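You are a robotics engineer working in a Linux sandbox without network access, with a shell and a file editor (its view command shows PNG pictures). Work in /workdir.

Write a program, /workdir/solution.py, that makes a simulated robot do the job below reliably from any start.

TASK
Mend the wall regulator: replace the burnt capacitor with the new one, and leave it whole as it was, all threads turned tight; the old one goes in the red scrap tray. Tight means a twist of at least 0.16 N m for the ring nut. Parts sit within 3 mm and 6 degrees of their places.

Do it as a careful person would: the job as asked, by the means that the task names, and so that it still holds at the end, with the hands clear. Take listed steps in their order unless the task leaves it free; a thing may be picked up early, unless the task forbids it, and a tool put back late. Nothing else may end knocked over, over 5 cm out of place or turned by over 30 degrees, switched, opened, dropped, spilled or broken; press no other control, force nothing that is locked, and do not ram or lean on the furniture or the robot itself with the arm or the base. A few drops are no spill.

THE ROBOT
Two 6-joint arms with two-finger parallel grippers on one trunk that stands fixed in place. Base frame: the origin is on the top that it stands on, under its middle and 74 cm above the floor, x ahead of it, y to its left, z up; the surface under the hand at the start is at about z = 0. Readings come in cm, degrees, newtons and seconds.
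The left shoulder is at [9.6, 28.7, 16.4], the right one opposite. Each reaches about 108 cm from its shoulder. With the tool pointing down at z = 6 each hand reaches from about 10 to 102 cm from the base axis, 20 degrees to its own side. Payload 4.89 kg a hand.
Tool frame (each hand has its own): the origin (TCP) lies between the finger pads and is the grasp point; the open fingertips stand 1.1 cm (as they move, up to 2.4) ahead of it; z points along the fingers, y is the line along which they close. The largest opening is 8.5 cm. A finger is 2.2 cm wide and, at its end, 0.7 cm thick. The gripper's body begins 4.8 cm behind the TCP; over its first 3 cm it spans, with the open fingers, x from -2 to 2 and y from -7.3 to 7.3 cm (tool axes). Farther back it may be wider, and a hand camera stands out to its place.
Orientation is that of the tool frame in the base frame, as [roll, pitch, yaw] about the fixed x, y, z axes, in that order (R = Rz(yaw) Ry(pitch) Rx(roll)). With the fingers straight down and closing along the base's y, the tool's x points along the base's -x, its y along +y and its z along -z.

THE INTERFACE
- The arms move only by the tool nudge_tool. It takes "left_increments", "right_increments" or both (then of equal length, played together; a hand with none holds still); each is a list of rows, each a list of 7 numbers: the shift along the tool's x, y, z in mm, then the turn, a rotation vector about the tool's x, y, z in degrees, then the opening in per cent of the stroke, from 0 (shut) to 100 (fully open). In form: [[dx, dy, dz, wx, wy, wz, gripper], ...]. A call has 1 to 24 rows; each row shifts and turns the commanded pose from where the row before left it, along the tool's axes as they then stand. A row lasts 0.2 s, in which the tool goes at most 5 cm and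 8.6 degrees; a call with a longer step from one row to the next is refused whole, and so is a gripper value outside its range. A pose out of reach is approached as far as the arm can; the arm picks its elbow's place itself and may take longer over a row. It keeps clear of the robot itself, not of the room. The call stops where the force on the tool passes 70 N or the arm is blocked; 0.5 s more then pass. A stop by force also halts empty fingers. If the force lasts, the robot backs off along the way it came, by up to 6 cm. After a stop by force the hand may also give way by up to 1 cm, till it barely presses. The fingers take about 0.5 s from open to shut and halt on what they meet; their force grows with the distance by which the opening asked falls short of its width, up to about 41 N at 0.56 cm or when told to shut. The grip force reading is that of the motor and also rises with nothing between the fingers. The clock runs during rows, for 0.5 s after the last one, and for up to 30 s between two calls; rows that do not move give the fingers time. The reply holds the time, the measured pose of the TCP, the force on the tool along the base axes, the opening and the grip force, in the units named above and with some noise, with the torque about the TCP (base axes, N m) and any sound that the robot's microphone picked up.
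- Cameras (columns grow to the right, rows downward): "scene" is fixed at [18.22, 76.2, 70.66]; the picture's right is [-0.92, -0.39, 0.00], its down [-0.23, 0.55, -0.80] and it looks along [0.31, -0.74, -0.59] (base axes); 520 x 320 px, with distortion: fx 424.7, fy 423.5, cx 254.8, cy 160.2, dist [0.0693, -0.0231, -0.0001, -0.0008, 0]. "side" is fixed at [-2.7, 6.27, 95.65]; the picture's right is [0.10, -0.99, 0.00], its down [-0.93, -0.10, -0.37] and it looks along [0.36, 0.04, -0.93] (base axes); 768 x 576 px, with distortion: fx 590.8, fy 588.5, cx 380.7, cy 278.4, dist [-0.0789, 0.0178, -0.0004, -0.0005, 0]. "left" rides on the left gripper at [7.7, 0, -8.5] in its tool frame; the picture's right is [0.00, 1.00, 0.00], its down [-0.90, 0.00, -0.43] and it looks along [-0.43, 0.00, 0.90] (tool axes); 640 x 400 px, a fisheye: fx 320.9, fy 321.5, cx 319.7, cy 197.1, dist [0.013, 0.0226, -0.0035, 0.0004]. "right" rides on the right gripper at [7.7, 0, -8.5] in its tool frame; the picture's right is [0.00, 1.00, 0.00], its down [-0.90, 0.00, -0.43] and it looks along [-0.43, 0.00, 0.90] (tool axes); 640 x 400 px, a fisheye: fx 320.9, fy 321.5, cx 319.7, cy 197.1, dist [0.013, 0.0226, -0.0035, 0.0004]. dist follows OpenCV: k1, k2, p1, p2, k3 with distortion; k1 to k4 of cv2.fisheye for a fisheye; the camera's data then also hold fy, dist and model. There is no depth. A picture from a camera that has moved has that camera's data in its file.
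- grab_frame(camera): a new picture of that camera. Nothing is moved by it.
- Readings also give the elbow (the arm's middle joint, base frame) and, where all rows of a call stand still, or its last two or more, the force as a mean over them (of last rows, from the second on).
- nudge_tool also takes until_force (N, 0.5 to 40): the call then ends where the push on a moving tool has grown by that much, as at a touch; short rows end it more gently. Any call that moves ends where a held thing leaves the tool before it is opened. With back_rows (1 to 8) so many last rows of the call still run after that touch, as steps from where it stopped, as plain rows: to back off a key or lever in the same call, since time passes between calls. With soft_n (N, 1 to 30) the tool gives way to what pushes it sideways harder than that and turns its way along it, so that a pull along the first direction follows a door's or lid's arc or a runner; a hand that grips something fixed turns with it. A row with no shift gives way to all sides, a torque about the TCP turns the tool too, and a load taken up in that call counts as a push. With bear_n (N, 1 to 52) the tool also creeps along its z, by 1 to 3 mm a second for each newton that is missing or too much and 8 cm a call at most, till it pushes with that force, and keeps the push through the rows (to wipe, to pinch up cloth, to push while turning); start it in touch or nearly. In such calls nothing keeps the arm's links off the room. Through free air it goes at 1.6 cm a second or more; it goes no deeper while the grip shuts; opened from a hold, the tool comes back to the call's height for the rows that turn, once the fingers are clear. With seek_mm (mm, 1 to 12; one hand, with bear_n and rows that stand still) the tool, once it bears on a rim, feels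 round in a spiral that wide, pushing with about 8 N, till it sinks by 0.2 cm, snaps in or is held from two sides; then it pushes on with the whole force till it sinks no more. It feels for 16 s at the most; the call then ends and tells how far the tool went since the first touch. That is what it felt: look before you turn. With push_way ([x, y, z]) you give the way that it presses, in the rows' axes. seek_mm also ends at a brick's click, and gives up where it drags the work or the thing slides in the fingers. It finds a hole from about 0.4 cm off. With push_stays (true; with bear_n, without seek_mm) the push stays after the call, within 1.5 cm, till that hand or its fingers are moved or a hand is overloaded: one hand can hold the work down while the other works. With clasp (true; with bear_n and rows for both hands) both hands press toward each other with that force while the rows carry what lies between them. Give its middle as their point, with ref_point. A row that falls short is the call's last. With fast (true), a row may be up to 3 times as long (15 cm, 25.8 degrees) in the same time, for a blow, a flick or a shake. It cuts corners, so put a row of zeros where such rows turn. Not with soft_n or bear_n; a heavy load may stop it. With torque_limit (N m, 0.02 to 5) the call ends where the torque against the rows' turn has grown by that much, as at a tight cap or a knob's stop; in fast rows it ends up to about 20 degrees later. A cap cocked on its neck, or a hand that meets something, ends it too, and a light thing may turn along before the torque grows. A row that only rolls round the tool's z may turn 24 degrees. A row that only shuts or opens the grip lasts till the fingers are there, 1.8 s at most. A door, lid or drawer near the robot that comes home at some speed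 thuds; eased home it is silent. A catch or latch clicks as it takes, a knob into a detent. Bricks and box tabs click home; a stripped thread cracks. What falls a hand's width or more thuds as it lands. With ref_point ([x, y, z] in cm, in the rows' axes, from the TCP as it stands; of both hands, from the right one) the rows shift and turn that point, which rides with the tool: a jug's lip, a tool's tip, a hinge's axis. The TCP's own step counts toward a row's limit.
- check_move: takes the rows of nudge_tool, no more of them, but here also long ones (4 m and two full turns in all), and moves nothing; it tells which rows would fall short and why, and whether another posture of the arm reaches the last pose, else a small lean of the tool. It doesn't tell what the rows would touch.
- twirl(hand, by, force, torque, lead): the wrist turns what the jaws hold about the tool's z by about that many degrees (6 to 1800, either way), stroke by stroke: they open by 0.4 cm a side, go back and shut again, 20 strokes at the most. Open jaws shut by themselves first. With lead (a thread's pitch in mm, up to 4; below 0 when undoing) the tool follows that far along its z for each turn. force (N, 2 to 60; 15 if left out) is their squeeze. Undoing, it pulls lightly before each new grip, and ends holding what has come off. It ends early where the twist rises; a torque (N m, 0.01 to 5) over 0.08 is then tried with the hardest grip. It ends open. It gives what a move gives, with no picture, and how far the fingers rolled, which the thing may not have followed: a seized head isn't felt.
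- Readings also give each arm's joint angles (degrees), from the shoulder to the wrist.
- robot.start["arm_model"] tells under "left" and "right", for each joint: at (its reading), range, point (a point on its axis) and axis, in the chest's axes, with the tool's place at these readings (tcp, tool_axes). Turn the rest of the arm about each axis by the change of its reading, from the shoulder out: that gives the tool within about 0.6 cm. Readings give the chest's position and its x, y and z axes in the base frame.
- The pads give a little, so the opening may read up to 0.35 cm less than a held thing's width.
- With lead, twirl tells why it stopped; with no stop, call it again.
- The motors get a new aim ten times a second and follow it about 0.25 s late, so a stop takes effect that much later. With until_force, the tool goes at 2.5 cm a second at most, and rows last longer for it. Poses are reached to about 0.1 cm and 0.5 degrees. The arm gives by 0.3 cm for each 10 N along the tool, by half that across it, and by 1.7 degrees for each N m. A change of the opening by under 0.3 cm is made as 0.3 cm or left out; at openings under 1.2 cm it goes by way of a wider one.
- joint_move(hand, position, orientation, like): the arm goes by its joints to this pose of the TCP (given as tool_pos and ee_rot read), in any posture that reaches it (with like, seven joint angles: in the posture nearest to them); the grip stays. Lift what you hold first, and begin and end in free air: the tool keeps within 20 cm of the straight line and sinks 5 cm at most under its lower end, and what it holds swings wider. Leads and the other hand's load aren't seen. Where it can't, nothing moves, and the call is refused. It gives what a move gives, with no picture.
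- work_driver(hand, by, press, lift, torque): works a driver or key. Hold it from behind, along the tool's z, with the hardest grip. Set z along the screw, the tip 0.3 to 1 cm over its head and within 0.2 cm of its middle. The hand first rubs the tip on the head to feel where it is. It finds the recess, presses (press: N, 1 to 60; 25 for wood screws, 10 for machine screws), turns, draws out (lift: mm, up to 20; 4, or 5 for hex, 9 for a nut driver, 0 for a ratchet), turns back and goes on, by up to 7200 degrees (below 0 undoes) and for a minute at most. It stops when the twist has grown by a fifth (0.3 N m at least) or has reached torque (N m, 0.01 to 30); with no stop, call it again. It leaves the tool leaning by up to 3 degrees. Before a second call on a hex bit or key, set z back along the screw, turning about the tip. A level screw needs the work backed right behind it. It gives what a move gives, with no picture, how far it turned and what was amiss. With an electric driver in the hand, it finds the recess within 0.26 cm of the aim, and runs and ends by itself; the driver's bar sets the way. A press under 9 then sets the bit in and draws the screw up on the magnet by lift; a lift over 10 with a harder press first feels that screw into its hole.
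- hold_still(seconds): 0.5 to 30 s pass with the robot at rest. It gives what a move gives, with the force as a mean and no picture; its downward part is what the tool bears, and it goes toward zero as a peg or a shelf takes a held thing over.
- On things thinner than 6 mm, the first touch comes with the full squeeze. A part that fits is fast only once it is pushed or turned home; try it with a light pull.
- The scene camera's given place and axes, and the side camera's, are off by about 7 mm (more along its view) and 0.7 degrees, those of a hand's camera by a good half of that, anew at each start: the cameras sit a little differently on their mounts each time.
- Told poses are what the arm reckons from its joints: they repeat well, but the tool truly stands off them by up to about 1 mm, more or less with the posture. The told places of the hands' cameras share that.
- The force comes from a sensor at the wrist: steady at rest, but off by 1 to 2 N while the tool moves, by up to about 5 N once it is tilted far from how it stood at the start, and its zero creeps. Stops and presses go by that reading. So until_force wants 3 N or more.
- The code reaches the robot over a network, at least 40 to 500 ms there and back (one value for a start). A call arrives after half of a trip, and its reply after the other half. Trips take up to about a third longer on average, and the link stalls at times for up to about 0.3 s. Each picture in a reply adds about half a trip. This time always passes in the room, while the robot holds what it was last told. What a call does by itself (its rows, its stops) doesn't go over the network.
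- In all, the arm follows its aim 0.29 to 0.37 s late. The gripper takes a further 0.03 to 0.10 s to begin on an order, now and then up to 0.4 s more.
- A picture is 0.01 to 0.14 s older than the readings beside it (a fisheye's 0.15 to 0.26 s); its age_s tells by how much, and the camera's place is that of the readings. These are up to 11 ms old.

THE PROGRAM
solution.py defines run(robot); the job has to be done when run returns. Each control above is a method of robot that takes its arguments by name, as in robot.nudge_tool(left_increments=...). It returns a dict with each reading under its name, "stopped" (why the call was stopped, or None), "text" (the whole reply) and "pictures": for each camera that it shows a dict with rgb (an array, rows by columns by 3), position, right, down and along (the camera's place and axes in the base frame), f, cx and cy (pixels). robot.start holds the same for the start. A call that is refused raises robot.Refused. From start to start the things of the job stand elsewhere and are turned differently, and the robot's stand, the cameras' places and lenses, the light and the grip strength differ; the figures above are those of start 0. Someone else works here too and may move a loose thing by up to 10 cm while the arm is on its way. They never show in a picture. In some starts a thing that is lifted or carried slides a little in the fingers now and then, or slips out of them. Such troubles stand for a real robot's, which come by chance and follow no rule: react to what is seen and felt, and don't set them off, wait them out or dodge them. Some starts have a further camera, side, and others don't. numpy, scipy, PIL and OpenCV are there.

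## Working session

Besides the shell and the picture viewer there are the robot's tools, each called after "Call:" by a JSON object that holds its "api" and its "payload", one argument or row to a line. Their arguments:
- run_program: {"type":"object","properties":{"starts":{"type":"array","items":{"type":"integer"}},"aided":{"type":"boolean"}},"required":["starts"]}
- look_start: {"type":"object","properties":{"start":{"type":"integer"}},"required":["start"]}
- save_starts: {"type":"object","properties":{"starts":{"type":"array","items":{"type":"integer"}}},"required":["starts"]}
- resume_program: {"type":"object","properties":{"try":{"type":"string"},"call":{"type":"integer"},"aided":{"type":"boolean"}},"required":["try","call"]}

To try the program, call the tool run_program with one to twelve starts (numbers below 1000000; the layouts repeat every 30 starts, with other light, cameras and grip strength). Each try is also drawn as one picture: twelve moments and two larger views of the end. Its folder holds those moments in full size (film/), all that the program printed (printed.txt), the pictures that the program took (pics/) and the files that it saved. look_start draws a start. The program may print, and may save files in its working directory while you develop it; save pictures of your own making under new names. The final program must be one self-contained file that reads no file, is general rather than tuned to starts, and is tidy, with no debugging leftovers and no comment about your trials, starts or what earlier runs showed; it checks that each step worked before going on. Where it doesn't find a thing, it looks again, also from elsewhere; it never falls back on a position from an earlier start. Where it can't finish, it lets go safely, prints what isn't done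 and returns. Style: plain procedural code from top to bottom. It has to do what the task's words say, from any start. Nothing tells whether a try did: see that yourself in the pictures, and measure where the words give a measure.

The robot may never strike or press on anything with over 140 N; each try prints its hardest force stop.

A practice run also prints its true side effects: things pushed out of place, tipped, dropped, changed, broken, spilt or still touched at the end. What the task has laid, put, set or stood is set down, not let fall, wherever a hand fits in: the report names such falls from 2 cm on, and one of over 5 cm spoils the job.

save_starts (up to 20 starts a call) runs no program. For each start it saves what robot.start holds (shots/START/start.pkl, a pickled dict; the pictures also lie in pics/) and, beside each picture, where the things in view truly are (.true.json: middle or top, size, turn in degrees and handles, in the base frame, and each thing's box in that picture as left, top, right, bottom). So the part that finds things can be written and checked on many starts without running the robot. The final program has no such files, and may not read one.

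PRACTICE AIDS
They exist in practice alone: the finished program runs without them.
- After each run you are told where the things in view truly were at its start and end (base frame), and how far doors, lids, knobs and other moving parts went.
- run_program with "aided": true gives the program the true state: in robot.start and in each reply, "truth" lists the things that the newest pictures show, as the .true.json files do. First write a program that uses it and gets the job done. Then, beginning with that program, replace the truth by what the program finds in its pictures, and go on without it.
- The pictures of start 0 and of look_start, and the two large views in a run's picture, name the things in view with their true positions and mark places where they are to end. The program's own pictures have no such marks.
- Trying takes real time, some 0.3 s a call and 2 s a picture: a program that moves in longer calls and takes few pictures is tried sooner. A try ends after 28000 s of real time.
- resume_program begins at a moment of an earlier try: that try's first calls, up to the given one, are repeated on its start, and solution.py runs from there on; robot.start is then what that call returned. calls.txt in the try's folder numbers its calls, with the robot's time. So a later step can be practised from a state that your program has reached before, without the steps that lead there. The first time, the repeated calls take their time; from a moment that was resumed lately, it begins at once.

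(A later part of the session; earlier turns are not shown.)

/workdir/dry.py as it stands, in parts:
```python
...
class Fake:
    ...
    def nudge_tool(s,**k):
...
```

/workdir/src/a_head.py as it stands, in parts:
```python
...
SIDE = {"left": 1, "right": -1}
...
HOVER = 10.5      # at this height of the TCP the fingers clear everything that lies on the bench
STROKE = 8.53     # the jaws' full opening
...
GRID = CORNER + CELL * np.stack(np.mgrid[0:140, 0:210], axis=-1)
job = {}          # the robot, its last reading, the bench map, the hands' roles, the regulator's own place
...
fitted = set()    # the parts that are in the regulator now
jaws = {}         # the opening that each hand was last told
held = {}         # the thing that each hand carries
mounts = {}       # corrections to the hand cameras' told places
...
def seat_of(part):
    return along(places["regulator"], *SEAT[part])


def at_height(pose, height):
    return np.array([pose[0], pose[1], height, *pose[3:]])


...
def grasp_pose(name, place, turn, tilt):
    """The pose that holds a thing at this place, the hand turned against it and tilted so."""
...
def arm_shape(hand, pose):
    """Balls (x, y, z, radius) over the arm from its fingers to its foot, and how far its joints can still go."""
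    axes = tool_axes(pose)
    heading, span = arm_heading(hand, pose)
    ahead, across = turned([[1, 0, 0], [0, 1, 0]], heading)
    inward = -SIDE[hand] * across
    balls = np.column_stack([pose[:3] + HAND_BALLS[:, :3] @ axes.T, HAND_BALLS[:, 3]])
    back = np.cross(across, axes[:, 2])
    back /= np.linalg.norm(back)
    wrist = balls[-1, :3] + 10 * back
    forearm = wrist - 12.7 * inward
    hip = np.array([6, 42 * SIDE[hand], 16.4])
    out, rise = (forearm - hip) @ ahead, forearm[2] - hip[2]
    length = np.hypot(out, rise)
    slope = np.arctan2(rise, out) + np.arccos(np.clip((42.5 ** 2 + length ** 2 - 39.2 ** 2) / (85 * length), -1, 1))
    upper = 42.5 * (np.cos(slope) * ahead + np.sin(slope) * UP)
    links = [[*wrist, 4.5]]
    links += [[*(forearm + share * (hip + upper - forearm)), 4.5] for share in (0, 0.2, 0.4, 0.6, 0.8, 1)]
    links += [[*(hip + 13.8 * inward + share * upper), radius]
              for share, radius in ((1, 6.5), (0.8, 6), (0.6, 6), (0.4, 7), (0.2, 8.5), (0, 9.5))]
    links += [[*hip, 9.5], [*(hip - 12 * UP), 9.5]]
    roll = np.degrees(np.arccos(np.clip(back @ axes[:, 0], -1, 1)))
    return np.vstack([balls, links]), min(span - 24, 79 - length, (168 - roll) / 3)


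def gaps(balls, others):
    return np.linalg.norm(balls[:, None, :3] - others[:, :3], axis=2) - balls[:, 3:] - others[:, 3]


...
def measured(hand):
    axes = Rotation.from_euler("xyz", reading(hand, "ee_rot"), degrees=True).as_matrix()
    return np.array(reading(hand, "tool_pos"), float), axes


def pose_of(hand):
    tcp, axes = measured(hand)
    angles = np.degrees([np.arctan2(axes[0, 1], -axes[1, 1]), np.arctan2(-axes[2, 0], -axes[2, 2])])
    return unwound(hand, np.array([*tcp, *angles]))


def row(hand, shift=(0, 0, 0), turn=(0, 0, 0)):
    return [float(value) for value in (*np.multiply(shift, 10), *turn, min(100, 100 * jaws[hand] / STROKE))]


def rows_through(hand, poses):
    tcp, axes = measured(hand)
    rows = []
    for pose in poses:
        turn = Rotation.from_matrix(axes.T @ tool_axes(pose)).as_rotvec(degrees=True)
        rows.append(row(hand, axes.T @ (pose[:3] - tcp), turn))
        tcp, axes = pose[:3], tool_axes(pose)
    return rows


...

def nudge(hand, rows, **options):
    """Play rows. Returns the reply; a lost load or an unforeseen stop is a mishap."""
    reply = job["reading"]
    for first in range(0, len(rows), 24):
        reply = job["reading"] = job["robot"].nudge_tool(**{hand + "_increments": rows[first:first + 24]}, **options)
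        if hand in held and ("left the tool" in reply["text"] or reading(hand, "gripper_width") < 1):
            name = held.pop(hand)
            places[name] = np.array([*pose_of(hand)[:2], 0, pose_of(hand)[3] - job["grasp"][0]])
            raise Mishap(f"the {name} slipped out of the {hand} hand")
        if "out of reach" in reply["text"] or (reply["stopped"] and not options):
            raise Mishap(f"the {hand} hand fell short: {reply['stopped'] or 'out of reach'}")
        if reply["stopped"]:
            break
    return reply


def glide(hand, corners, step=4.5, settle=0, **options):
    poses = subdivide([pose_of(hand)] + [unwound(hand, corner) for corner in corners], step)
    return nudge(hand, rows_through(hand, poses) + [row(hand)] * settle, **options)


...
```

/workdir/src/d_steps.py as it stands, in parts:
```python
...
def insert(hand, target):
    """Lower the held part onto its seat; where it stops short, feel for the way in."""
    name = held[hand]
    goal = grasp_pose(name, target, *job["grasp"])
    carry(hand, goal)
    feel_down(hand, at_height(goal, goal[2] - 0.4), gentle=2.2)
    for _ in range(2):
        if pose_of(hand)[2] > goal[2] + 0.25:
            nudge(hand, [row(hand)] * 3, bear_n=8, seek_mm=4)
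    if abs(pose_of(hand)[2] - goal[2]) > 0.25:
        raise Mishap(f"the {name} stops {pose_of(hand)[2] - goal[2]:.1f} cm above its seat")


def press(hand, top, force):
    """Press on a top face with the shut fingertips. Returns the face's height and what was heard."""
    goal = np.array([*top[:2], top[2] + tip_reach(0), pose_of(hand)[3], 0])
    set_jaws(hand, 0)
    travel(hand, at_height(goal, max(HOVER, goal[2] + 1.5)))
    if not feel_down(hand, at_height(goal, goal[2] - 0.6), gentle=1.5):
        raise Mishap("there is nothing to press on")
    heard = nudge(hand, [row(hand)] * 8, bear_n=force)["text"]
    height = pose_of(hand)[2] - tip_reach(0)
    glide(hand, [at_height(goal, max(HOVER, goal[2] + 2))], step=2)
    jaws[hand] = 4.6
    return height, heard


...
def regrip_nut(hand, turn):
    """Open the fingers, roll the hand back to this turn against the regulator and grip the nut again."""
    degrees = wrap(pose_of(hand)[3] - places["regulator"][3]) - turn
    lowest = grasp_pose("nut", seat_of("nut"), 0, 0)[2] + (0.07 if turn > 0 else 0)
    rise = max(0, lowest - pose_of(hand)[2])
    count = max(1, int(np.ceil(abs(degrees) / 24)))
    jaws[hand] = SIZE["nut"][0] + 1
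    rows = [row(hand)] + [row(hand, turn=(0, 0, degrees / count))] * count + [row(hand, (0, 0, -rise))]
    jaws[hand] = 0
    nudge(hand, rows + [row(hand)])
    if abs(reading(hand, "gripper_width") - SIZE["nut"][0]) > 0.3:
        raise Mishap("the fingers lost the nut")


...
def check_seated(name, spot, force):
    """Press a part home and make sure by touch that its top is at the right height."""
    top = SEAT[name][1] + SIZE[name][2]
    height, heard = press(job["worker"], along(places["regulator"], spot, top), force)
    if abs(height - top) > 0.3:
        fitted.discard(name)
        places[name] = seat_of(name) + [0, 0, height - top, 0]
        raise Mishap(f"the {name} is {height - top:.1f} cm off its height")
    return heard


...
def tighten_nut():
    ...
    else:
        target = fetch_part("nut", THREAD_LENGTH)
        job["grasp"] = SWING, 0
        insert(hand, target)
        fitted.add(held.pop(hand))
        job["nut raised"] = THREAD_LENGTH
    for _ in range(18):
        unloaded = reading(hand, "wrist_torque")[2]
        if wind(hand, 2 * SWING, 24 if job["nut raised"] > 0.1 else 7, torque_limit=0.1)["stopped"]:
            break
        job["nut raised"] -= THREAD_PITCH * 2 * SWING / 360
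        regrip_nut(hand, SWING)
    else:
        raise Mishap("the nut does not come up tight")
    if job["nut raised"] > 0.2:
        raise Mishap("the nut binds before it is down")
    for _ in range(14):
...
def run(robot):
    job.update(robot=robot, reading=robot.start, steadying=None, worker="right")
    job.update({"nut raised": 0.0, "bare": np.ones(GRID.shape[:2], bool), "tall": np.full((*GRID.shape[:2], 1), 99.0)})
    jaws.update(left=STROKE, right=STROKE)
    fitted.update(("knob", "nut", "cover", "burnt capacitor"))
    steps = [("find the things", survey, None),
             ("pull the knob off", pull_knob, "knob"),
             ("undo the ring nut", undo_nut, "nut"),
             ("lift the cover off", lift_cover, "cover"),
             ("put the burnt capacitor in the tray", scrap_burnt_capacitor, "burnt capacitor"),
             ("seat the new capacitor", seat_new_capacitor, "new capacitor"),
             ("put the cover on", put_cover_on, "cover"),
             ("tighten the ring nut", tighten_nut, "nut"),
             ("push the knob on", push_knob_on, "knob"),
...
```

Call:
{"api": "run_program", "payload": {
  "starts": [7],
  "aided": true
}}

```text
start 7: the program crashed; ended at 236 s after 381 calls; force stops 0; side effects: none; picture: runs/021_start7/film.png
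truly, at the start (base frame, cm): regulator base middle [29.3, 15.5, 2.8], turned -31.0 degrees; new capacitor middle [30.2, -2.1, 1.1], turned -23.0 degrees; regulator cover middle [29.3, 15.5, 1.9], turned -31.0 degrees; ring nut middle [31.2, 14.4, 3.9], turned -31.0 degrees; speed knob middle [31.2, 14.4, 5.4], turned -31.0 degrees; red scrap tray top [26.0, -12.0, 0.4], turned -90.0 degrees; regulator leaflet middle [55.1, 3.8, 13.3], turned -92.0 degrees; scrap tray middle [26.0, -12.0, 1.3], turned -90.0 degrees
truly, at the end (base frame, cm): regulator base middle [29.3, 15.5, 2.8], turned -31.0 degrees; new capacitor middle [30.2, -2.1, 1.1], turned -23.0 degrees; regulator cover middle [29.3, 15.5, 1.9], turned -31.0 degrees; ring nut middle [31.2, 14.4, 3.9], turned -31.0 degrees; speed knob middle [31.2, 14.4, 5.4], turned -31.0 degrees; red scrap tray top [26.0, -12.0, 0.4], turned -90.0 degrees; scrap tray middle [26.0, -12.0, 1.3], turned -90.0 degrees
 ] 4.5 {} [-0.04 -0.03  0.03 -0.1   0.1 ] [-0.03 -0.02  0.04  0.    0.2 ] [-0.03 -0.02  0.04  0.    0.2 ]
[ 18.3 -16.5   8.  183.4   0. ] 1.0 {'until_force': 5} [0.   0.01 0.06 0.   0.2 ] [-0.01 -0.    0.03  0.    0.2 ] [-0.01 -0.    0.03  0.    0.2 ]
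[ 18.3 -16.5   7.  183.4   0. ] 0.2 {'until_force': 5} [-0.05 -0.02  0.07  0.    0.2 ] [-0.04 -0.01  0.08  0.    0.2 ] [-0.04 -0.01  0.08  0.    0.2 ]
[ 18.3 -16.5   7.  183.4   0. ] 0.2 {} [-0.09 -0.01  0.08  0.    0.2 ] [-0.09 -0.01  0.08  0.    0.2 ] [-0.09 -0.01  0.08  0.    0.2 ]
[ 18.3 -16.5   7.  183.4   0. ] 0.2 {} [0.02 0.01 0.07 0.   0.2 ] [ 0.02 -0.    0.07  0.    0.2 ] [ 0.02 -0.    0.07  0.    0.2 ]
[ 18.3 -16.5  12.  183.4   0. ] 2 {} [-0.04  0.01  0.04  0.    0.2 ] [-0.07 -0.    0.08  0.    0.2 ] [-0.07 -0.    0.08  0.    0.2 ]
[ 16.4 -11.6  12.  257.7   0. ] 4.5 {} [-0.03 -0.    0.06 -0.16 -0.  ] [-0.02 -0.    0.06  0.04 -0.  ] [-0.02 -0.    0.06  0.04 -0.  ]
[ 16.4 -11.6   8.  257.7   0. ] 1.0 {'until_force': 5} [-0.02 -0.01  0.08  0.04 -0.1 ] [-0.02 -0.01  0.09  0.04 -0.  ] [-0.02 -0.01  0.08  0.04 -0.  ]
[ 16.4 -11.6   7.  257.7   0. ] 0.2 {'until_force': 5} [-0.02  0.03  0.07  0.04 -0.1 ] [-0.02  0.03  0.06  0.04 -0.  ] [-0.02  0.03  0.06  0.04 -0.  ]
[ 16.4 -11.6   7.  257.7   0. ] 0.2 {} [-0.07  0.03  0.06  0.04 -0.  ] [-0.07  0.03  0.06  0.04 -0.  ] [-0.07  0.03  0.06  0.04 -0.  ]
[ 16.4 -11.5   7.  257.7   0. ] 0.2 {} [-0.07 -0.02  0.06  0.04 -0.  ] [-0.07 -0.02  0.06  0.04 -0.  ] [-0.07 -0.02  0.06  0.04 -0.  ]
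[ 16.4 -11.6  12.  257.7   0. ] 2 {} [-0.01 -0.    0.03  0.04 -0.  ] [-0.01 -0.    0.02  0.04 -0.  ] [-0.01 -0.    0.02  0.04 -0.  ]
[ 16. -24.  12. 226.   0.] 4.5 {} [-0.06  0.05  0.1   0.2   0.2 ] [-0.06  0.02  0.11  0.2  -0.1 ] [-0.05  0.02  0.11  0.2  -0.1 ]
Traceback (most recent call last):
  File "solution.py", line 438, in run
    p=np.array([16,-24,12,226,0.]); go(p,4.5); go(at_height(p,4),1.0,until_force=5)
                                               ~~^^^^^^^^^^^^^^^^^^^^^^^^^^^^^^^^^^
  File "solution.py", line 421, in go
    r=nudge(hand,rows+[row(hand)]*settle,**o)
  File "solution.py", line 288, in nudge
    raise Mishap(f"the {hand} hand fell short: {reply['stopped'] or 'out of reach'}")
<run_path>.Mishap: the right hand fell short: out of reach
```

```bash
cd /workdir && cut -c1-200 runs/021_start7/printed.txt | head -48; python3 - <<'EOF'
import pickle,re,numpy as np
exec(open('src/a_head.py').read())
job['tall']=np.full((*GRID.shape[:2],1),99.)
out=pickle.load(open('runs/021_start7/limits.pkl','rb'))
cur=None
for tilt,z,azim,rel,n0,spans,poses,t in out:
    if (tilt,z)!=cur: cur=(tilt,z); print(); print(cur,end=' ')
    m=re.search(r'row (\d+)',t)
    if not m: print(f'{rel}:ok',end=' '); continue
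    k=int(m.group(1))-1
    print(f'{rel}:{spans[k-n0]:.0f}' if k>=n0 else f'{rel}:E{k}',end=' ')
print(); print(out[8][-1]); print(out[0][-1]); print(out[20][-1])
EOF
```

```text
left hand would fall short: row 14, 15, 16, 17, 18, 19, 20, 21, 22, 23, 24 (row 14: the arm would meet the robot's body; short by 0.4 cm and 0.0 degrees; no clear posture reaches the last pose from he
[ 22.  -19.6  12.  184.9   0. ] 4.5 {} [-0.03  0.06 -0.03  0.08  0.2 ] [-0.04  0.03 -0.04  0.08  0.2 ] [-0.04  0.03 -0.04  0.08  0.2 ]
[ 22.  -19.6   8.  184.9   0. ] 1.0 {'until_force': 5} [-0.04  0.01  0.05  0.08  0.1 ] [-0.03  0.02  0.06  0.08  0.2 ] [-0.03  0.02  0.06  0.08  0.2 ]
[ 22.  -19.6   7.  184.9   0. ] 0.2 {'until_force': 5} [-0.05  0.04  0.02  0.08  0.2 ] [-0.05  0.03  0.02  0.08  0.2 ] [-0.05  0.03  0.02  0.08  0.2 ]
[ 22.1 -19.6   7.  184.9   0. ] 0.2 {} [-0.1   0.03  0.02  0.08  0.2 ] [-0.1   0.03  0.02  0.08  0.2 ] [-0.1   0.03  0.02  0.08  0.2 ]
[ 22.1 -19.6   7.  184.9   0. ] 0.2 {} [0.05 0.02 0.04 0.08 0.2 ] [0.04 0.02 0.04 0.08 0.2 ] [0.04 0.02 0.04 0.08 0.2 ]
[ 22.  -19.6  12.  184.9   0. ] 2 {} [-0.03  0.02  0.06  0.08  0.2 ] [-0.03  0.02  0.05  0.08  0.2 ] [-0.03  0.02  0.05  0.08  0.2 ]
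[ 15.2  -8.7  12.  289.5   0. ] 4.5 {} [ 0.04  0.01 -0.01 -0.03 -0.1 ] [ 0.05  0.01 -0.01 -0.03 -0.2 ] [ 0.05  0.01  0.   -0.03 -0.2 ]
[ 15.2  -8.7   8.  289.5   0. ] 1.0 {'until_force': 5} [-0.   -0.01  0.02 -0.03 -0.2 ] [-0.01 -0.01 -0.03 -0.03 -0.2 ] [-0.01 -0.01 -0.03 -0.03 -0.2 ]
[ 15.2  -8.7   7.  289.5   0. ] 0.2 {'until_force': 5} [ 0.01  0.    0.01 -0.03 -0.2 ] [ 0.01 -0.01  0.   -0.03 -0.2 ] [ 0.01  0.    0.   -0.03 -0.2 ]
[ 15.2  -8.7   7.  289.5   0. ] 0.2 {} [-0.04 -0.01  0.   -0.03 -0.2 ] [-0.04 -0.01  0.   -0.03 -0.2 ] [-0.04  0.    0.   -0.03 -0.2 ]
[ 15.2  -8.7   7.  289.5   0. ] 0.2 {} [ 0.06 -0.01  0.02 -0.03 -0.2 ] [ 0.05 -0.01  0.02 -0.03 -0.2 ] [ 0.05 -0.01  0.02 -0.03 -0.2 ]
[ 15.2  -8.7  12.  289.5   0. ] 2 {} [ 0.03 -0.02 -0.03 -0.03 -0.2 ] [ 0.01 -0.01  0.   -0.03 -0.2 ] [ 0.01 -0.01  0.   -0.03 -0.2 ]
[ 21.7 -10.4  12.  245.2   0. ] 4.5 {} [ 0.03 -0.02  0.01 -0.23  0.1 ] [ 0.01 -0.03  0.   -0.13  0.1 ] [ 0.01 -0.03  0.   -0.13  0.1 ]
[ 21.7 -10.4   8.  245.2   0. ] 1.0 {'until_force': 5} [ 0.02 -0.03  0.05 -0.13  0.1 ] [ 0.02 -0.03  0.06 -0.13  0.1 ] [ 0.02 -0.03  0.06 -0.13  0.1 ]
[ 21.7 -10.4   7.  245.2   0. ] 0.2 {'until_force': 5} [ 0.03 -0.02 -0.01 -0.13  0.1 ] [ 0.03 -0.02 -0.02 -0.13  0.1 ] [ 0.03 -0.02 -0.02 -0.13  0.1 ]
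[ 21.7 -10.4   7.  245.2   0. ] 0.2 {} [-0.02 -0.02 -0.02 -0.13  0.1 ] [-0.02 -0.02 -0.02 -0.13  0.1 ] [-0.02 -0.02 -0.02 -0.13  0.1 ]
[ 21.7 -10.4   7.  245.2   0. ] 0.2 {} [ 0.08 -0.03 -0.01 -0.13  0.1 ] [ 0.07 -0.03 -0.02 -0.13  0.1 ] [ 0.07 -0.03 -0.01 -0.13  0.1 ]
[ 21.7 -10.4  12.  245.2   0. ] 2 {} [ 0.04 -0.02  0.05 -0.13  0.2 ] [ 0.03 -0.03  0.03 -0.13  0.1 ] [ 0.03 -0.03  0.03 -0.13  0.1 ]
[ 25.3  -8.7  12.  180.3   0. ] 4.5 {} [ 0.    0.04 -0.01  0.17 -0.2 ] [ 0.    0.04 -0.02  0.17 -0.2 ] [ 0.    0.04 -0.02  0.17 -0.2 ]
[ 25.3  -8.7   8.  180.3   0. ] 1.0 {'until_force': 5} [-0.01  0.    0.    0.27 -0.2 ] [ 0.    0.    0.01  0.17 -0.2 ] [ 0.    0.    0.01  0.17 -0.2 ]
[ 25.3  -8.7   7.  180.3   0. ] 0.2 {'until_force': 5} [ 0.01  0.02  0.07  0.17 -0.2 ] [ 0.01  0.02  0.08  0.17 -0.2 ] [ 0.01  0.02  0.08  0.17 -0.2 ]
[ 25.3  -8.7   7.  180.3   0. ] 0.2 {} [-0.04  0.02  0.08  0.17 -0.2 ] [-0.05  0.02  0.08  0.17 -0.2 ] [-0.04  0.02  0.08  0.17 -0.2 ]
[ 25.3  -8.6   7.  180.3   0. ] 0.2 {} [-0.04 -0.03  0.08  0.17 -0.2 ] [-0.04 -0.03  0.08  0.17 -0.2 ] [-0.04 -0.03  0.08  0.17 -0.2 ]
[ 25.3  -8.7  12.  180.3   0. ] 2 {} [-0.03 -0.02  0.05  0.17 -0.2 ] [-0.01 -0.01  0.05  0.17 -0.2 ] [-0.01 -0.01  0.05  0.17 -0.2 ]
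[ 24.4 -24.3  12.  267.6   0. ] 4.5 {} [-0.02 -0.    0.03 -0.06 -0.3 ] [ 0.02  0.01  0.04 -0.16 -0.2 ] [ 0.02  0.01  0.04 -0.16 -0.2 ]
[ 24.4 -24.3   8.  267.6   0. ] 1.0 {'until_force': 5} [-0.02 -0.    0.09 -0.16 -0.2 ] [-0.01 -0.    0.1  -0.16 -0.2 ] [-0.01 -0.    0.1  -0.16 -0.2 ]
[ 24.4 -24.3   7.  267.6   0. ] 0.2 {'until_force': 5} [ 0.03 -0.    0.1  -0.16 -0.2 ] [ 0.02 -0.    0.1  -0.16 -0.2 ] [ 0.02 -0.    0.1  -0.16 -0.2 ]
[ 24.5 -24.3   7.  267.6   0. ] 0.2 {} [-0.03 -0.    0.1  -0.16 -0.2 ] [-0.03 -0.    0.1  -0.16 -0.2 ] [-0.03 -0.    0.1  -0.16 -0.2 ]
[ 24.5 -24.3   7.  267.6   0. ] 0.2 {} [-0.03 -0.05  0.1  -0.16 -0.2 ] [-0.03 -0.05  0.1  -0.16 -0.2 ] [-0.03 -0.05  0.1  -0.16 -0.2 ]
[ 24.4 -24.3  12.  267.6   0. ] 2 {} [-0.03 -0.    0.03 -0.16 -0.2 ] [-0.02 -0.    0.02 -0.16 -0.2 ] [-0.02 -0.    0.02 -0.16 -0.2 ]
[ 16.9  -7.7  12.  245.    0. ] 4.5 {} [-0.09  0.04  0.01 -0.08 -0.  ] [-0.07  0.01 -0.03 -0.18 -0.  ] [-0.07  0.01 -0.03 -0.08  0.  ]
[ 16.9  -7.7   8.  245.    0. ] 1.0 {'until_force': 5} [-0.05 -0.    0.06 -0.18 -0.  ] [-0.03 -0.02  0.06 -0.08  0.  ] [-0.03 -0.02  0.06 -0.08  0.  ]
[ 16.9  -7.7   7.  245.    0. ] 0.2 {'until_force': 5} [-0.04  0.02  0.05 -0.08  0.  ] [-0.04  0.01  0.04 -0.08  0.  ] [-0.04  0.01  0.04 -0.08  0.  ]
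[ 17.   -7.7   7.  245.    0. ] 0.2 {} [-0.09  0.01  0.04 -0.08  0.  ] [-0.09  0.01  0.04 -0.08  0.  ] [-0.09  0.01  0.04 -0.08  0.  ]
[ 17.   -7.7   7.  245.    0. ] 0.2 {} [ 0.02 -0.03  0.04 -0.08  0.  ] [ 0.02 -0.03  0.04 -0.08  0.  ] [ 0.02 -0.03  0.04 -0.08  0.  ]
[ 16.9  -7.7  12.  245.    0. ] 2 {} [ 0.03 -0.    0.05 -0.18  0.1 ] [ 0.03 -0.    0.05 -0.08 -0.  ] [ 0.03 -0.    0.05 -0.08 -0.  ]
[ 18.3 -16.5  12.  183.4   0. ] 4.5 {} [-0.04 -0.03  0.03 -0.1   0.1 ] [-0.03 -0.02  0.04  0.    0.2 ] [-0.03 -0.02  0.04  0.    0.2 ]
[ 18.3 -16.5   8.  183.4   0. ] 1.0 {'until_force': 5} [0.   0.01 0.06 0.   0.2 ] [-0.01 -0.    0.03  0.    0.2 ] [-0.01 -0.    0.03  0.    0.2 ]
[ 18.3 -16.5   7.  183.4   0. ] 0.2 {'until_force': 5} [-0.05 -0.02  0.07  0.    0.2 ] [-0.04 -0.01  0.08  0.    0.2 ] [-0.04 -0.01  0.08  0.    0.2 ]
[ 18.3 -16.5   7.  183.4   0. ] 0.2 {} [-0.09 -0.01  0.08  0.    0.2 ] [-0.09 -0.01  0.08  0.    0.2 ] [-0.09 -0.01  0.08  0.    0.2 ]
[ 18.3 -16.5   7.  183.4   0. ] 0.2 {} [0.02 0.01 0.07 0.   0.2 ] [ 0.02 -0.    0.07  0.    0.2 ] [ 0.02 -0.    0.07  0.    0.2 ]
[ 18.3 -16.5  12.  183.4   0. ] 2 {} [-0.04  0.01  0.04  0.    0.2 ] [-0.07 -0.    0.08  0.    0.2 ] [-0.07 -0.    0.08  0.    0.2 ]
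[ 16.4 -11.6  12.  257.7   0. ] 4.5 {} [-0.03 -0.    0.06 -0.16 -0.  ] [-0.02 -0.    0.06  0.04 -0.  ] [-0.02 -0.    0.06  0.04 -0.  ]
[ 16.4 -11.6   8.  257.7   0. ] 1.0 {'until_force': 5} [-0.02 -0.01  0.08  0.04 -0.1 ] [-0.02 -0.01  0.09  0.04 -0.  ] [-0.02 -0.01  0.08  0.04 -0.  ]
[ 16.4 -11.6   7.  257.7   0. ] 0.2 {'until_force': 5} [-0.02  0.03  0.07  0.04 -0.1 ] [-0.02  0.03  0.06  0.04 -0.  ] [-0.02  0.03  0.06  0.04 -0.  ]
[ 16.4 -11.6   7.  257.7   0. ] 0.2 {} [-0.07  0.03  0.06  0.04 -0.  ] [-0.07  0.03  0.06  0.04 -0.  ] [-0.07  0.03  0.06  0.04 -0.  ]
[ 16.4 -11.5   7.  257.7   0. ] 0.2 {} [-0.07 -0.02  0.06  0.04 -0.  ] [-0.07 -0.02  0.06  0.04 -0.  ] [-0.07 -0.02  0.06  0.04 -0.  ]

(38, 2.7) 15:25 30:23 45:23 60:24 75:26 90:27 105:27 120:27 135:27 150:26 165:26 180:25 195:26 210:26 225:27 240:27 255:27 270:27 285:26 300:25 315:26 330:23 345:26 
(38, 10.5) 15:27 30:27 45:26 60:23 75:21 90:19 105:23 120:24 135:24 150:25 165:25 180:24 195:25 210:25 225:24 240:24 255:24 270:23 285:21 300:23 315:25 330:27 345:27 
(20, 2.7) 15:22 30:22 45:23 60:24 75:25 90:25 105:25 120:26 135:26 150:26 165:26 180:26 195:26 210:26 225:26 240:26 255:26 270:25 285:25 300:24 315:23 330:23 345:22 
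(20, 10.5) 15:22 30:22 45:23 60:23 75:21 90:20 105:19 120:18 135:19 150:20 165:21 180:21 195:21 210:21 225:20 240:20 255:19 270:18 285:19 300:21 315:23 330:23 345:22 
(0, 2.7) 15:24 30:24 45:24 60:24 75:24 90:24 105:24 120:24 135:24 150:24 165:24 180:24 195:24 210:24 225:24 240:24 255:24 270:24 285:24 300:24 315:24 330:24 345:24 
(0, 10.5) 15:20 30:19 45:19 60:19 75:20 90:21 105:21 120:20 135:20 150:19 165:21 180:21 195:21 210:21 225:20 240:19 255:20 270:21 285:20 300:20 315:20 330:19 345:19 
(-20, 2.7) 15:26 30:26 45:26 60:26 75:26 90:25 105:25 120:24 135:23 150:23 165:25 180:25 195:25 210:24 225:23 240:24 255:25 270:25 285:25 300:26 315:26 330:26 345:26 
(-20, 10.5) 15:21 30:21 45:20 60:20 75:19 90:18 105:19 120:21 135:23 150:23 165:22 180:24 195:24 210:22 225:23 240:23 255:21 270:20 285:19 300:18 315:19 330:20 345:21 
(-35, 2.7) 15:26 30:26 45:27 60:27 75:27 90:26 105:26 120:25 135:25 150:24 165:27 180:27 195:27 210:24 225:23 240:24 255:26 270:26 285:27 300:27 315:27 330:26 345:26 
(-35, 10.5) 15:24 30:24 45:24 60:24 75:23 90:22 105:21 120:23 135:25 150:26 165:26 180:25 195:26 210:26 225:25 240:23 255:21 270:19 285:22 300:23 315:24 330:24 345:24 
left hand would fall short: row 13, 14, 15, 16, 17, 18, 19, 20, 21, 22, 23, 24 (row 13: the arm would meet the robot's body; short by 0.4 cm and 0.0 degrees; no clear posture reaches the last pose from here; it does with the tool turned by [-4.0, 11.0, -9.0] degrees about the base axes)
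left hand would fall short: row 17, 18, 19, 20, 21, 22, 23, 24 (row 17: the arm would meet the robot's body; short by 0.9 cm and 0.0 degrees; no clear posture reaches the last pose from here)
left hand would fall short: row 15, 16, 17, 18, 19, 20, 21, 22, 23, 24 (row 15: the arm would meet the robot's body; short by 1.0 cm and 0.0 degrees; no clear posture reaches the last pose from here)
```

```bash
cd /workdir && cat > v/fitlim.py <<'EOF'
import pickle,re,numpy as np
exec(open('src/a_head.py').read())
job['tall']=np.full((*GRID.shape[:2],1),99.)
out=pickle.load(open('runs/021_start7/limits.pkl','rb'))
D=[]
for tilt,z,azim,rel,n0,spans,poses,t in out:
    m=re.search(r'row (\d+)',t)
    if not m: continue
    k=int(m.group(1))-1
    if k<n0: continue
    sh=float(re.search(r'short by ([\d.]+) cm',t).group(1))
    p=poses[k]+(poses[k-1]-poses[k])*min(sh,1)
    b,_=arm_shape('left',p)
    G=gaps(b[:11],b[-8:])
    D.append((tilt,z,rel,G,b))
    i,j=np.unravel_index(G.argmin(),G.shape)
    if rel%45==0: print(tilt,z,rel,'min',G.min().round(1),i,j,'rows',G.min(1).round(1),'len',np.linalg.norm(b[10,:3]-b[-2,:3]).round(1))
pickle.dump(D,open('v/lim.pkl','wb'))
EOF
python3 v/fitlim.py
```

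```text
38 2.7 45 min 0.4 3 5 rows [9.8 5.1 7.4 0.4 8.7 2.1 1.9 3.6 6.4 1.2 1.2] len 15.2
38 2.7 90 min 0.9 9 5 rows [22.7 17.4 19.5 11.8 14.9 13.4 11.6 10.7 10.5  0.9  0.9] len 14.9
38 2.7 135 min 1.2 9 5 rows [28.9 25.8 24.1 19.7 17.  18.9 15.9 12.   8.   1.2  1.2] len 15.2
38 2.7 180 min 0.4 9 5 rows [27.3 28.4 22.6 22.6 16.4 19.4 15.3 10.6  5.7  0.4  0.4] len 14.4
38 2.7 225 min 1.2 9 5 rows [20.6 26.  16.5 23.9 16.6 18.5 16.  12.2  8.2  1.2  1.3] len 15.3
38 2.7 270 min 0.9 9 5 rows [ 9.  16.   7.3 16.2 13.8 11.3 11.4 10.7 10.5  0.9  1. ] len 15.0
38 2.7 315 min 0.5 0 7 rows [ 0.5  4.1  3.1  6.7 11.5  5.2  6.1  7.7 10.1  3.6  3.9] len 17.9
38 10.5 45 min 0.1 3 5 rows [ 8.8  2.3  8.6  0.1  8.7  3.8  5.4  8.6 12.3  7.9  8.9] len 22.9
38 10.5 90 min 0.1 3 5 rows [10.5  5.3  7.9  0.1  2.7  2.1  1.7  3.1  5.6  1.6  1.6] len 15.6
38 10.5 135 min 0.9 9 5 rows [23.9 20.6 20.1 15.3 12.  15.2 13.1 11.6 10.4  0.9  0.9] len 14.9
38 10.5 180 min 1.0 9 5 rows [25.5 25.2 20.5 20.2 13.  17.5 14.8 12.6  9.4  1.   1. ] len 15.0
38 10.5 225 min 0.9 9 5 rows [19.  24.1 14.2 20.5 12.2 15.8 13.5 11.9 10.2  0.9  0.9] len 14.9
38 10.5 270 min 1.5 9 5 rows [ 6.8 13.4  3.5 12.5  8.3  7.1  7.8  8.2  9.3  1.5  1.5] len 15.5
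38 10.5 315 min -0.1 2 5 rows [ 0.6  4.  -0.1  5.3  8.   3.2  4.9  8.  11.5  7.3  8.1] len 22.1
20 2.7 45 min 1.4 9 5 rows [10.9  6.5  8.6  2.2 10.7  3.6  3.5  5.1  7.7  1.4  1.4] len 15.4
20 2.7 90 min 1.3 9 5 rows [18.8 13.1 16.2  8.  11.9 10.1  9.   9.1 10.   1.3  1.3] len 15.3
20 2.7 135 min 0.8 9 5 rows [23.  19.4 19.3 14.2 11.3 14.3 12.3 11.1 10.5  0.8  0.8] len 14.8
20 2.7 180 min 1.0 9 5 rows [21.8 23.3 18.7 18.6 11.  16.  13.7 12.  10.2  1.   1. ] len 15.0
20 2.7 225 min 0.8 9 5 rows [15.6 21.6 12.9 19.4 11.2 14.4 12.4 11.2 10.5  0.8  0.8] len 14.8
20 2.7 270 min 1.2 9 5 rows [ 8.4 15.2  7.3 15.8 11.8 10.5  9.3  9.2 10.   1.2  1.2] len 15.2
20 2.7 315 min 1.3 9 5 rows [ 3.9  6.6  2.7  8.1 10.7  4.6  4.3  5.6  7.9  1.3  1.3] len 15.3
20 10.5 45 min -0.0 3 5 rows [ 7.4  1.7  7.2 -0.   9.4  3.   4.8  8.2 12.1  7.2  8. ] len 22.0
20 10.5 90 min -0.5 3 5 rows [ 9.6  3.4  8.3 -0.5  4.6  2.9  3.6  6.1  9.3  4.1  4.5] len 18.5
20 10.5 135 min 1.7 9 4 rows [11.9  7.8  9.6  3.6  1.7  4.8  4.5  5.9  8.3  1.7  1.7] len 15.7
20 10.5 180 min 1.4 9 5 rows [15.  14.2 11.7 10.5  3.   8.9  8.   8.5  9.8  1.4  1.4] len 15.4
20 10.5 225 min 1.5 9 5 rows [11.2 14.4  7.3 11.6  2.7  7.7  7.   7.7  9.3  1.5  1.5] len 15.5
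20 10.5 270 min -0.3 2 6 rows [ 2.7  9.2 -0.3  7.3  0.5  2.3  2.4  4.3  7.2  2.   2.1] len 16.1
20 10.5 315 min 0.2 2 5 rows [ 2.5  7.4  0.2  7.7  9.   3.7  5.2  8.4 12.   6.8  7.7] len 21.7
0 2.7 45 min 1.3 9 5 rows [16.  10.4 13.2  7.7 15.8  8.4  7.6  8.1  9.6  1.3  1.3] len 15.3
0 2.7 90 min 1.3 9 5 rows [16.8 10.8 14.4  6.  10.8  8.4  7.6  8.1  9.6  1.3  1.3] len 15.3
0 2.7 135 min 1.3 9 5 rows [14.9 11.8 13.5  7.3  5.8  8.4  7.6  8.1  9.6  1.3  1.3] len 15.3
0 2.7 180 min 1.3 9 5 rows [12.2 13.9 10.9 10.4  2.4  8.4  7.6  8.1  9.6  1.3  1.3] len 15.3
0 2.7 225 min 1.3 9 5 rows [10.4 16.   7.7 13.2  5.   8.4  7.6  8.1  9.6  1.3  1.3] len 15.3
0 2.7 270 min 1.3 9 5 rows [10.8 16.8  6.  14.4 10.6  8.4  7.6  8.1  9.6  1.3  1.3] len 15.3
0 2.7 315 min 1.3 9 5 rows [11.8 14.9  7.3 13.5 15.3  8.4  7.6  8.1  9.6  1.3  1.3] len 15.3
0 10.5 45 min 0.2 3 5 rows [5.9 2.8 4.6 0.2 9.4 1.1 2.4 5.5 9.1 4.3 4.8] len 18.8
0 10.5 90 min -0.0 3 5 rows [ 9.7  3.2  8.8 -0.   7.   3.6  4.6  7.4 10.8  4.9  5.5] len 19.5
0 10.5 135 min -0.3 3 5 rows [ 8.2  2.7  7.2 -0.3  1.3  2.4  3.6  6.5 10.   4.6  5.1] len 19.1
0 10.5 180 min -1.7 4 5 rows [ 7.9  6.9  6.4  5.  -1.7  4.3  5.3  8.  11.3  5.2  5.8] len 19.8
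0 10.5 225 min -1.6 4 5 rows [ 3.9  7.5  1.4  6.2 -1.6  2.6  3.7  6.6 10.1  4.7  5.2] len 19.2
0 10.5 270 min -0.0 2 5 rows [ 3.2  9.7 -0.   8.8  5.3  3.6  4.6  7.4 10.8  4.9  5.5] len 19.5
0 10.5 315 min -0.3 2 5 rows [ 2.7  8.2 -0.3  7.2  8.9  2.4  3.6  6.5 10.   4.6  5.1] len 19.1
-20 2.7 45 min 0.8 9 5 rows [21.6 15.6 19.4 12.9 20.4 14.4 12.4 11.2 10.5  0.8  0.8] len 14.8
-20 2.7 90 min 1.2 9 5 rows [15.2  8.4 15.8  7.3 10.7 10.5  9.3  9.2 10.   1.2  1.2] len 15.2
-20 2.7 135 min 0.6 4 6 rows [6.6 3.9 8.1 2.7 0.6 4.6 4.3 5.6 7.9 1.3 1.3] len 15.3
-20 2.7 180 min -1.8 4 5 rows [ 5.9  8.5  6.4  6.  -1.8  4.6  5.   7.2 10.   3.6  3.9] len 17.9
-20 2.7 225 min 1.2 4 5 rows [ 6.5 10.9  2.2  8.6  1.2  3.6  3.5  5.1  7.7  1.4  1.4] len 15.4
-20 2.7 270 min 1.3 9 5 rows [13.1 18.8  8.  16.2 13.4 10.1  9.   9.1 10.   1.3  1.3] len 15.3
-20 2.7 315 min 0.8 9 5 rows [19.4 23.  14.2 19.3 21.1 14.3 12.3 11.1 10.5  0.8  0.8] len 14.8
-20 10.5 45 min 1.5 9 5 rows [14.4 11.2 11.6  7.3 15.6  7.7  7.   7.7  9.3  1.5  1.5] len 15.5
-20 10.5 90 min -0.3 3 6 rows [ 9.2  2.7  7.3 -0.3  5.1  2.3  2.4  4.3  7.2  2.   2.1] len 16.1
-20 10.5 135 min 0.2 3 5 rows [ 7.4  2.5  7.7  0.2  1.1  3.7  5.2  8.4 12.   6.8  7.7] len 21.7
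-20 10.5 180 min -2.6 4 5 rows [ 3.2  2.5  3.3  2.4 -2.6  2.1  4.5  8.4 12.6  8.2  9.2] len 23.2
-20 10.5 225 min -0.0 2 5 rows [ 1.7  7.4 -0.   7.2  1.9  3.   4.8  8.2 12.1  7.2  8. ] len 22.0
-20 10.5 270 min -0.5 2 5 rows [ 3.4  9.6 -0.5  8.3  7.1  2.9  3.6  6.1  9.3  4.1  4.5] len 18.5
-20 10.5 315 min 1.7 9 4 rows [ 7.8 11.9  3.6  9.6 12.1  4.8  4.5  5.9  8.3  1.7  1.7] len 15.7
-35 2.7 45 min 1.5 9 5 rows [25.7 20.2 23.8 16.4 23.1 18.5 15.9 12.8  9.1  1.5  1.5] len 15.5
-35 2.7 90 min 0.8 9 5 rows [15.6  8.7 15.9  7.1 11.6 11.1 11.1 10.3 10.2  0.8  0.8] len 14.8
-35 2.7 135 min 0.1 4 6 rows [4.  0.5 6.5 2.9 0.1 4.9 5.3 6.8 9.1 2.7 2.9] len 16.9
-35 2.7 180 min -2.4 4 5 rows [ 3.6  6.5  4.8  5.  -2.4  3.7  4.9  7.9 11.3  5.6  6.2] len 20.2
-35 2.7 225 min 0.5 2 5 rows [5.2 9.8 0.5 7.4 0.7 2.2 2.1 3.8 6.6 1.3 1.3] len 15.3
-35 2.7 270 min 0.8 9 5 rows [16.4 21.8 10.9 18.7 15.9 12.6 10.9 10.2 10.2  0.8  0.8] len 14.8
-35 2.7 315 min 1.3 9 5 rows [25.2 28.3 19.2 23.7 24.7 18.6 15.7 12.5  8.8  1.3  1.3] len 15.3
-35 10.5 45 min 1.2 9 5 rows [23.4 18.1 19.6 13.5 20.8 15.  13.  11.7 10.8  1.2  1.2] len 15.2
-35 10.5 90 min 1.5 9 5 rows [12.7  6.  11.8  2.8  8.7  6.4  7.1  7.6  8.9  1.5  1.5] len 15.5
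-35 10.5 135 min -0.1 3 5 rows [ 4.5  1.3  5.7 -0.1  0.6  3.6  5.   8.1 11.7  7.3  8.2] len 22.2
-35 10.5 180 min -3.1 4 5 rows [-0.2 -0.7  0.7  0.1 -3.1  0.   3.1  7.6 12.3  9.1 10.2] len 24.2
-35 10.5 225 min -0.1 2 5 rows [ 2.   8.4 -0.1  8.3  4.2  3.6  5.2  8.6 12.3  7.8  8.8] len 22.8
-35 10.5 270 min -0.1 2 5 rows [ 4.9 10.2 -0.1  7.9  7.4  2.2  2.   3.6  6.4  2.1  2.2] len 16.2
-35 10.5 315 min 1.1 9 5 rows [19.2 22.6 14.1 19.  21.2 14.1 12.3 11.2 10.8  1.1  1.1] len 15.1
```

```bash
cd /workdir && python3 - <<'EOF'
s=open('src/a_head.py').read()
s=s.replace("min(span - 24, 79 - length, (168 - roll) / 3)","min(span - 18, length - 15.8, 79 - length, (168 - roll) / 3)")
s=s.replace('''jaws = {}         # the opening that each hand was last told
''','''aims = {}         # the TCP and the tool axes that each hand was last told
jaws = {}         # the opening that each hand was last told
''')
s=s.replace('''def rows_through(hand, poses):
    tcp, axes = measured(hand)
''','''def rows_through(hand, poses):
    tcp, axes = aims[hand]
''')
s=s.replace('''def nudge(hand, rows, **options):
    """Play rows. Returns the reply; a lost load or an unforeseen stop is a mishap."""
    reply = job["reading"]
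    for first in range(0, len(rows), 24):
        reply = job["reading"] = job["robot"].nudge_tool(**{hand + "_increments": rows[first:first + 24]}, **options)
''','''def follow_aim(hand, rows, cut_short):
    """Keep track of the commanded pose, which the arm follows only to within its joints' friction."""
    tcp, axes = aims[hand]
    for step in np.array(rows):
        tcp, axes = tcp + axes @ step[:3] / 10, axes @ Rotation.from_rotvec(step[3:6], degrees=True).as_matrix()
    real_tcp, real_axes = measured(hand)
    lag, twist = real_tcp - tcp, Rotation.from_matrix(axes.T @ real_axes).as_rotvec(degrees=True)
    if cut_short or np.linalg.norm(lag) > 0.3 or np.linalg.norm(twist) > 2:
        share = 1
    else:
        share = 0.3 if np.linalg.norm(tcp - aims[hand][0]) > 2 else 0
    aims[hand] = tcp + share * lag, axes @ Rotation.from_rotvec(share * twist, degrees=True).as_matrix()


def nudge(hand, rows, **options):
    """Play rows. Returns the reply; a lost load or an unforeseen stop is a mishap."""
    reply = job["reading"]
    for batch in (rows[first:first + 24] for first in range(0, len(rows), 24)):
        reply = job["reading"] = job["robot"].nudge_tool(**{hand + "_increments": batch}, **options)
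        follow_aim(hand, batch, reply["stopped"] or "bear_n" in options)
''')
open('src/a_head.py','w').write(s)
s=open('src/d_steps.py').read()
s=s.replace('''    jaws.update(left=STROKE, right=STROKE)
''','''    jaws.update(left=STROKE, right=STROKE)
    aims.update({hand: measured(hand) for hand in SIDE})
''')
s=s.replace('''    for _ in range(2):
        if pose_of(hand)[2] > goal[2] + 0.25:
            nudge(hand, [row(hand)] * 3, bear_n=8, seek_mm=4)
    if abs(pose_of(hand)[2] - goal[2]) > 0.25:
''','''    for leeway in (0.2, 0.45):
        if pose_of(hand)[2] > goal[2] + leeway:
            nudge(hand, [row(hand)] * 3, bear_n=8, seek_mm=4)
    if abs(pose_of(hand)[2] - goal[2]) > 0.45:
''')
s=s.replace('''    glide(hand, [at_height(goal, max(HOVER, goal[2] + 2))], step=2)
    jaws[hand] = 4.6
''','''    glide(hand, [at_height(goal, max(HOVER, goal[2] + 2 + force / 25))], step=2)
''')
s=s.replace("if abs(height - top) > 0.3:","if abs(height - top) > 0.22:")
s=s.replace('''    lowest = grasp_pose("nut", seat_of("nut"), 0, 0)[2] + (0.07 if turn > 0 else 0)
    rise = max(0, lowest - pose_of(hand)[2])
''','''    raised = max(job["nut raised"], 0.07 if turn > 0 else 0)
    rise = grasp_pose("nut", seat_of("nut"), 0, 0)[2] + raised - aims[hand][0][2]
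''')
s=s.replace('''24 if job["nut raised"] > 0.1 else 7''','''24 if job["nut raised"] > 0.1 else 4''')
open('src/d_steps.py','w').write(s)
EOF
cat > vv.py <<'EOF'
import pickle,cv2,numpy as np,sys,glob
def load(f):
    d=pickle.load(open(f,'rb')); d['picture']['rgb']=cv2.imdecode(d['picture']['rgb'],1); return d
if __name__=='__main__':
    out,cols,scale=sys.argv[1],int(sys.argv[2]),float(sys.argv[3]); ims=[]
    for f in sys.argv[4:]:
        d=load(f); im=cv2.resize(d['picture']['rgb'][...,::-1],None,fx=scale,fy=scale,interpolation=cv2.INTER_AREA if scale<1 else cv2.INTER_CUBIC).copy()
        cv2.putText(im,f.split('/')[-2][-7:]+' '+f[-7:-4]+' '+d['name'],(4,14),0,.45,(0,0,255),1); ims.append(im)
    while len(ims)%cols: ims.append(ims[0]*0)
    cv2.imwrite(out,np.vstack([np.hstack(ims[i:i+cols]) for i in range(0,len(ims),cols)]))
EOF
python3 vv.py v/a.png 3 1 runs/020_start0/view0{01,02,03,08,10,11,12,14,17,18,21,24}.pkl
```

```text
(no output)
```

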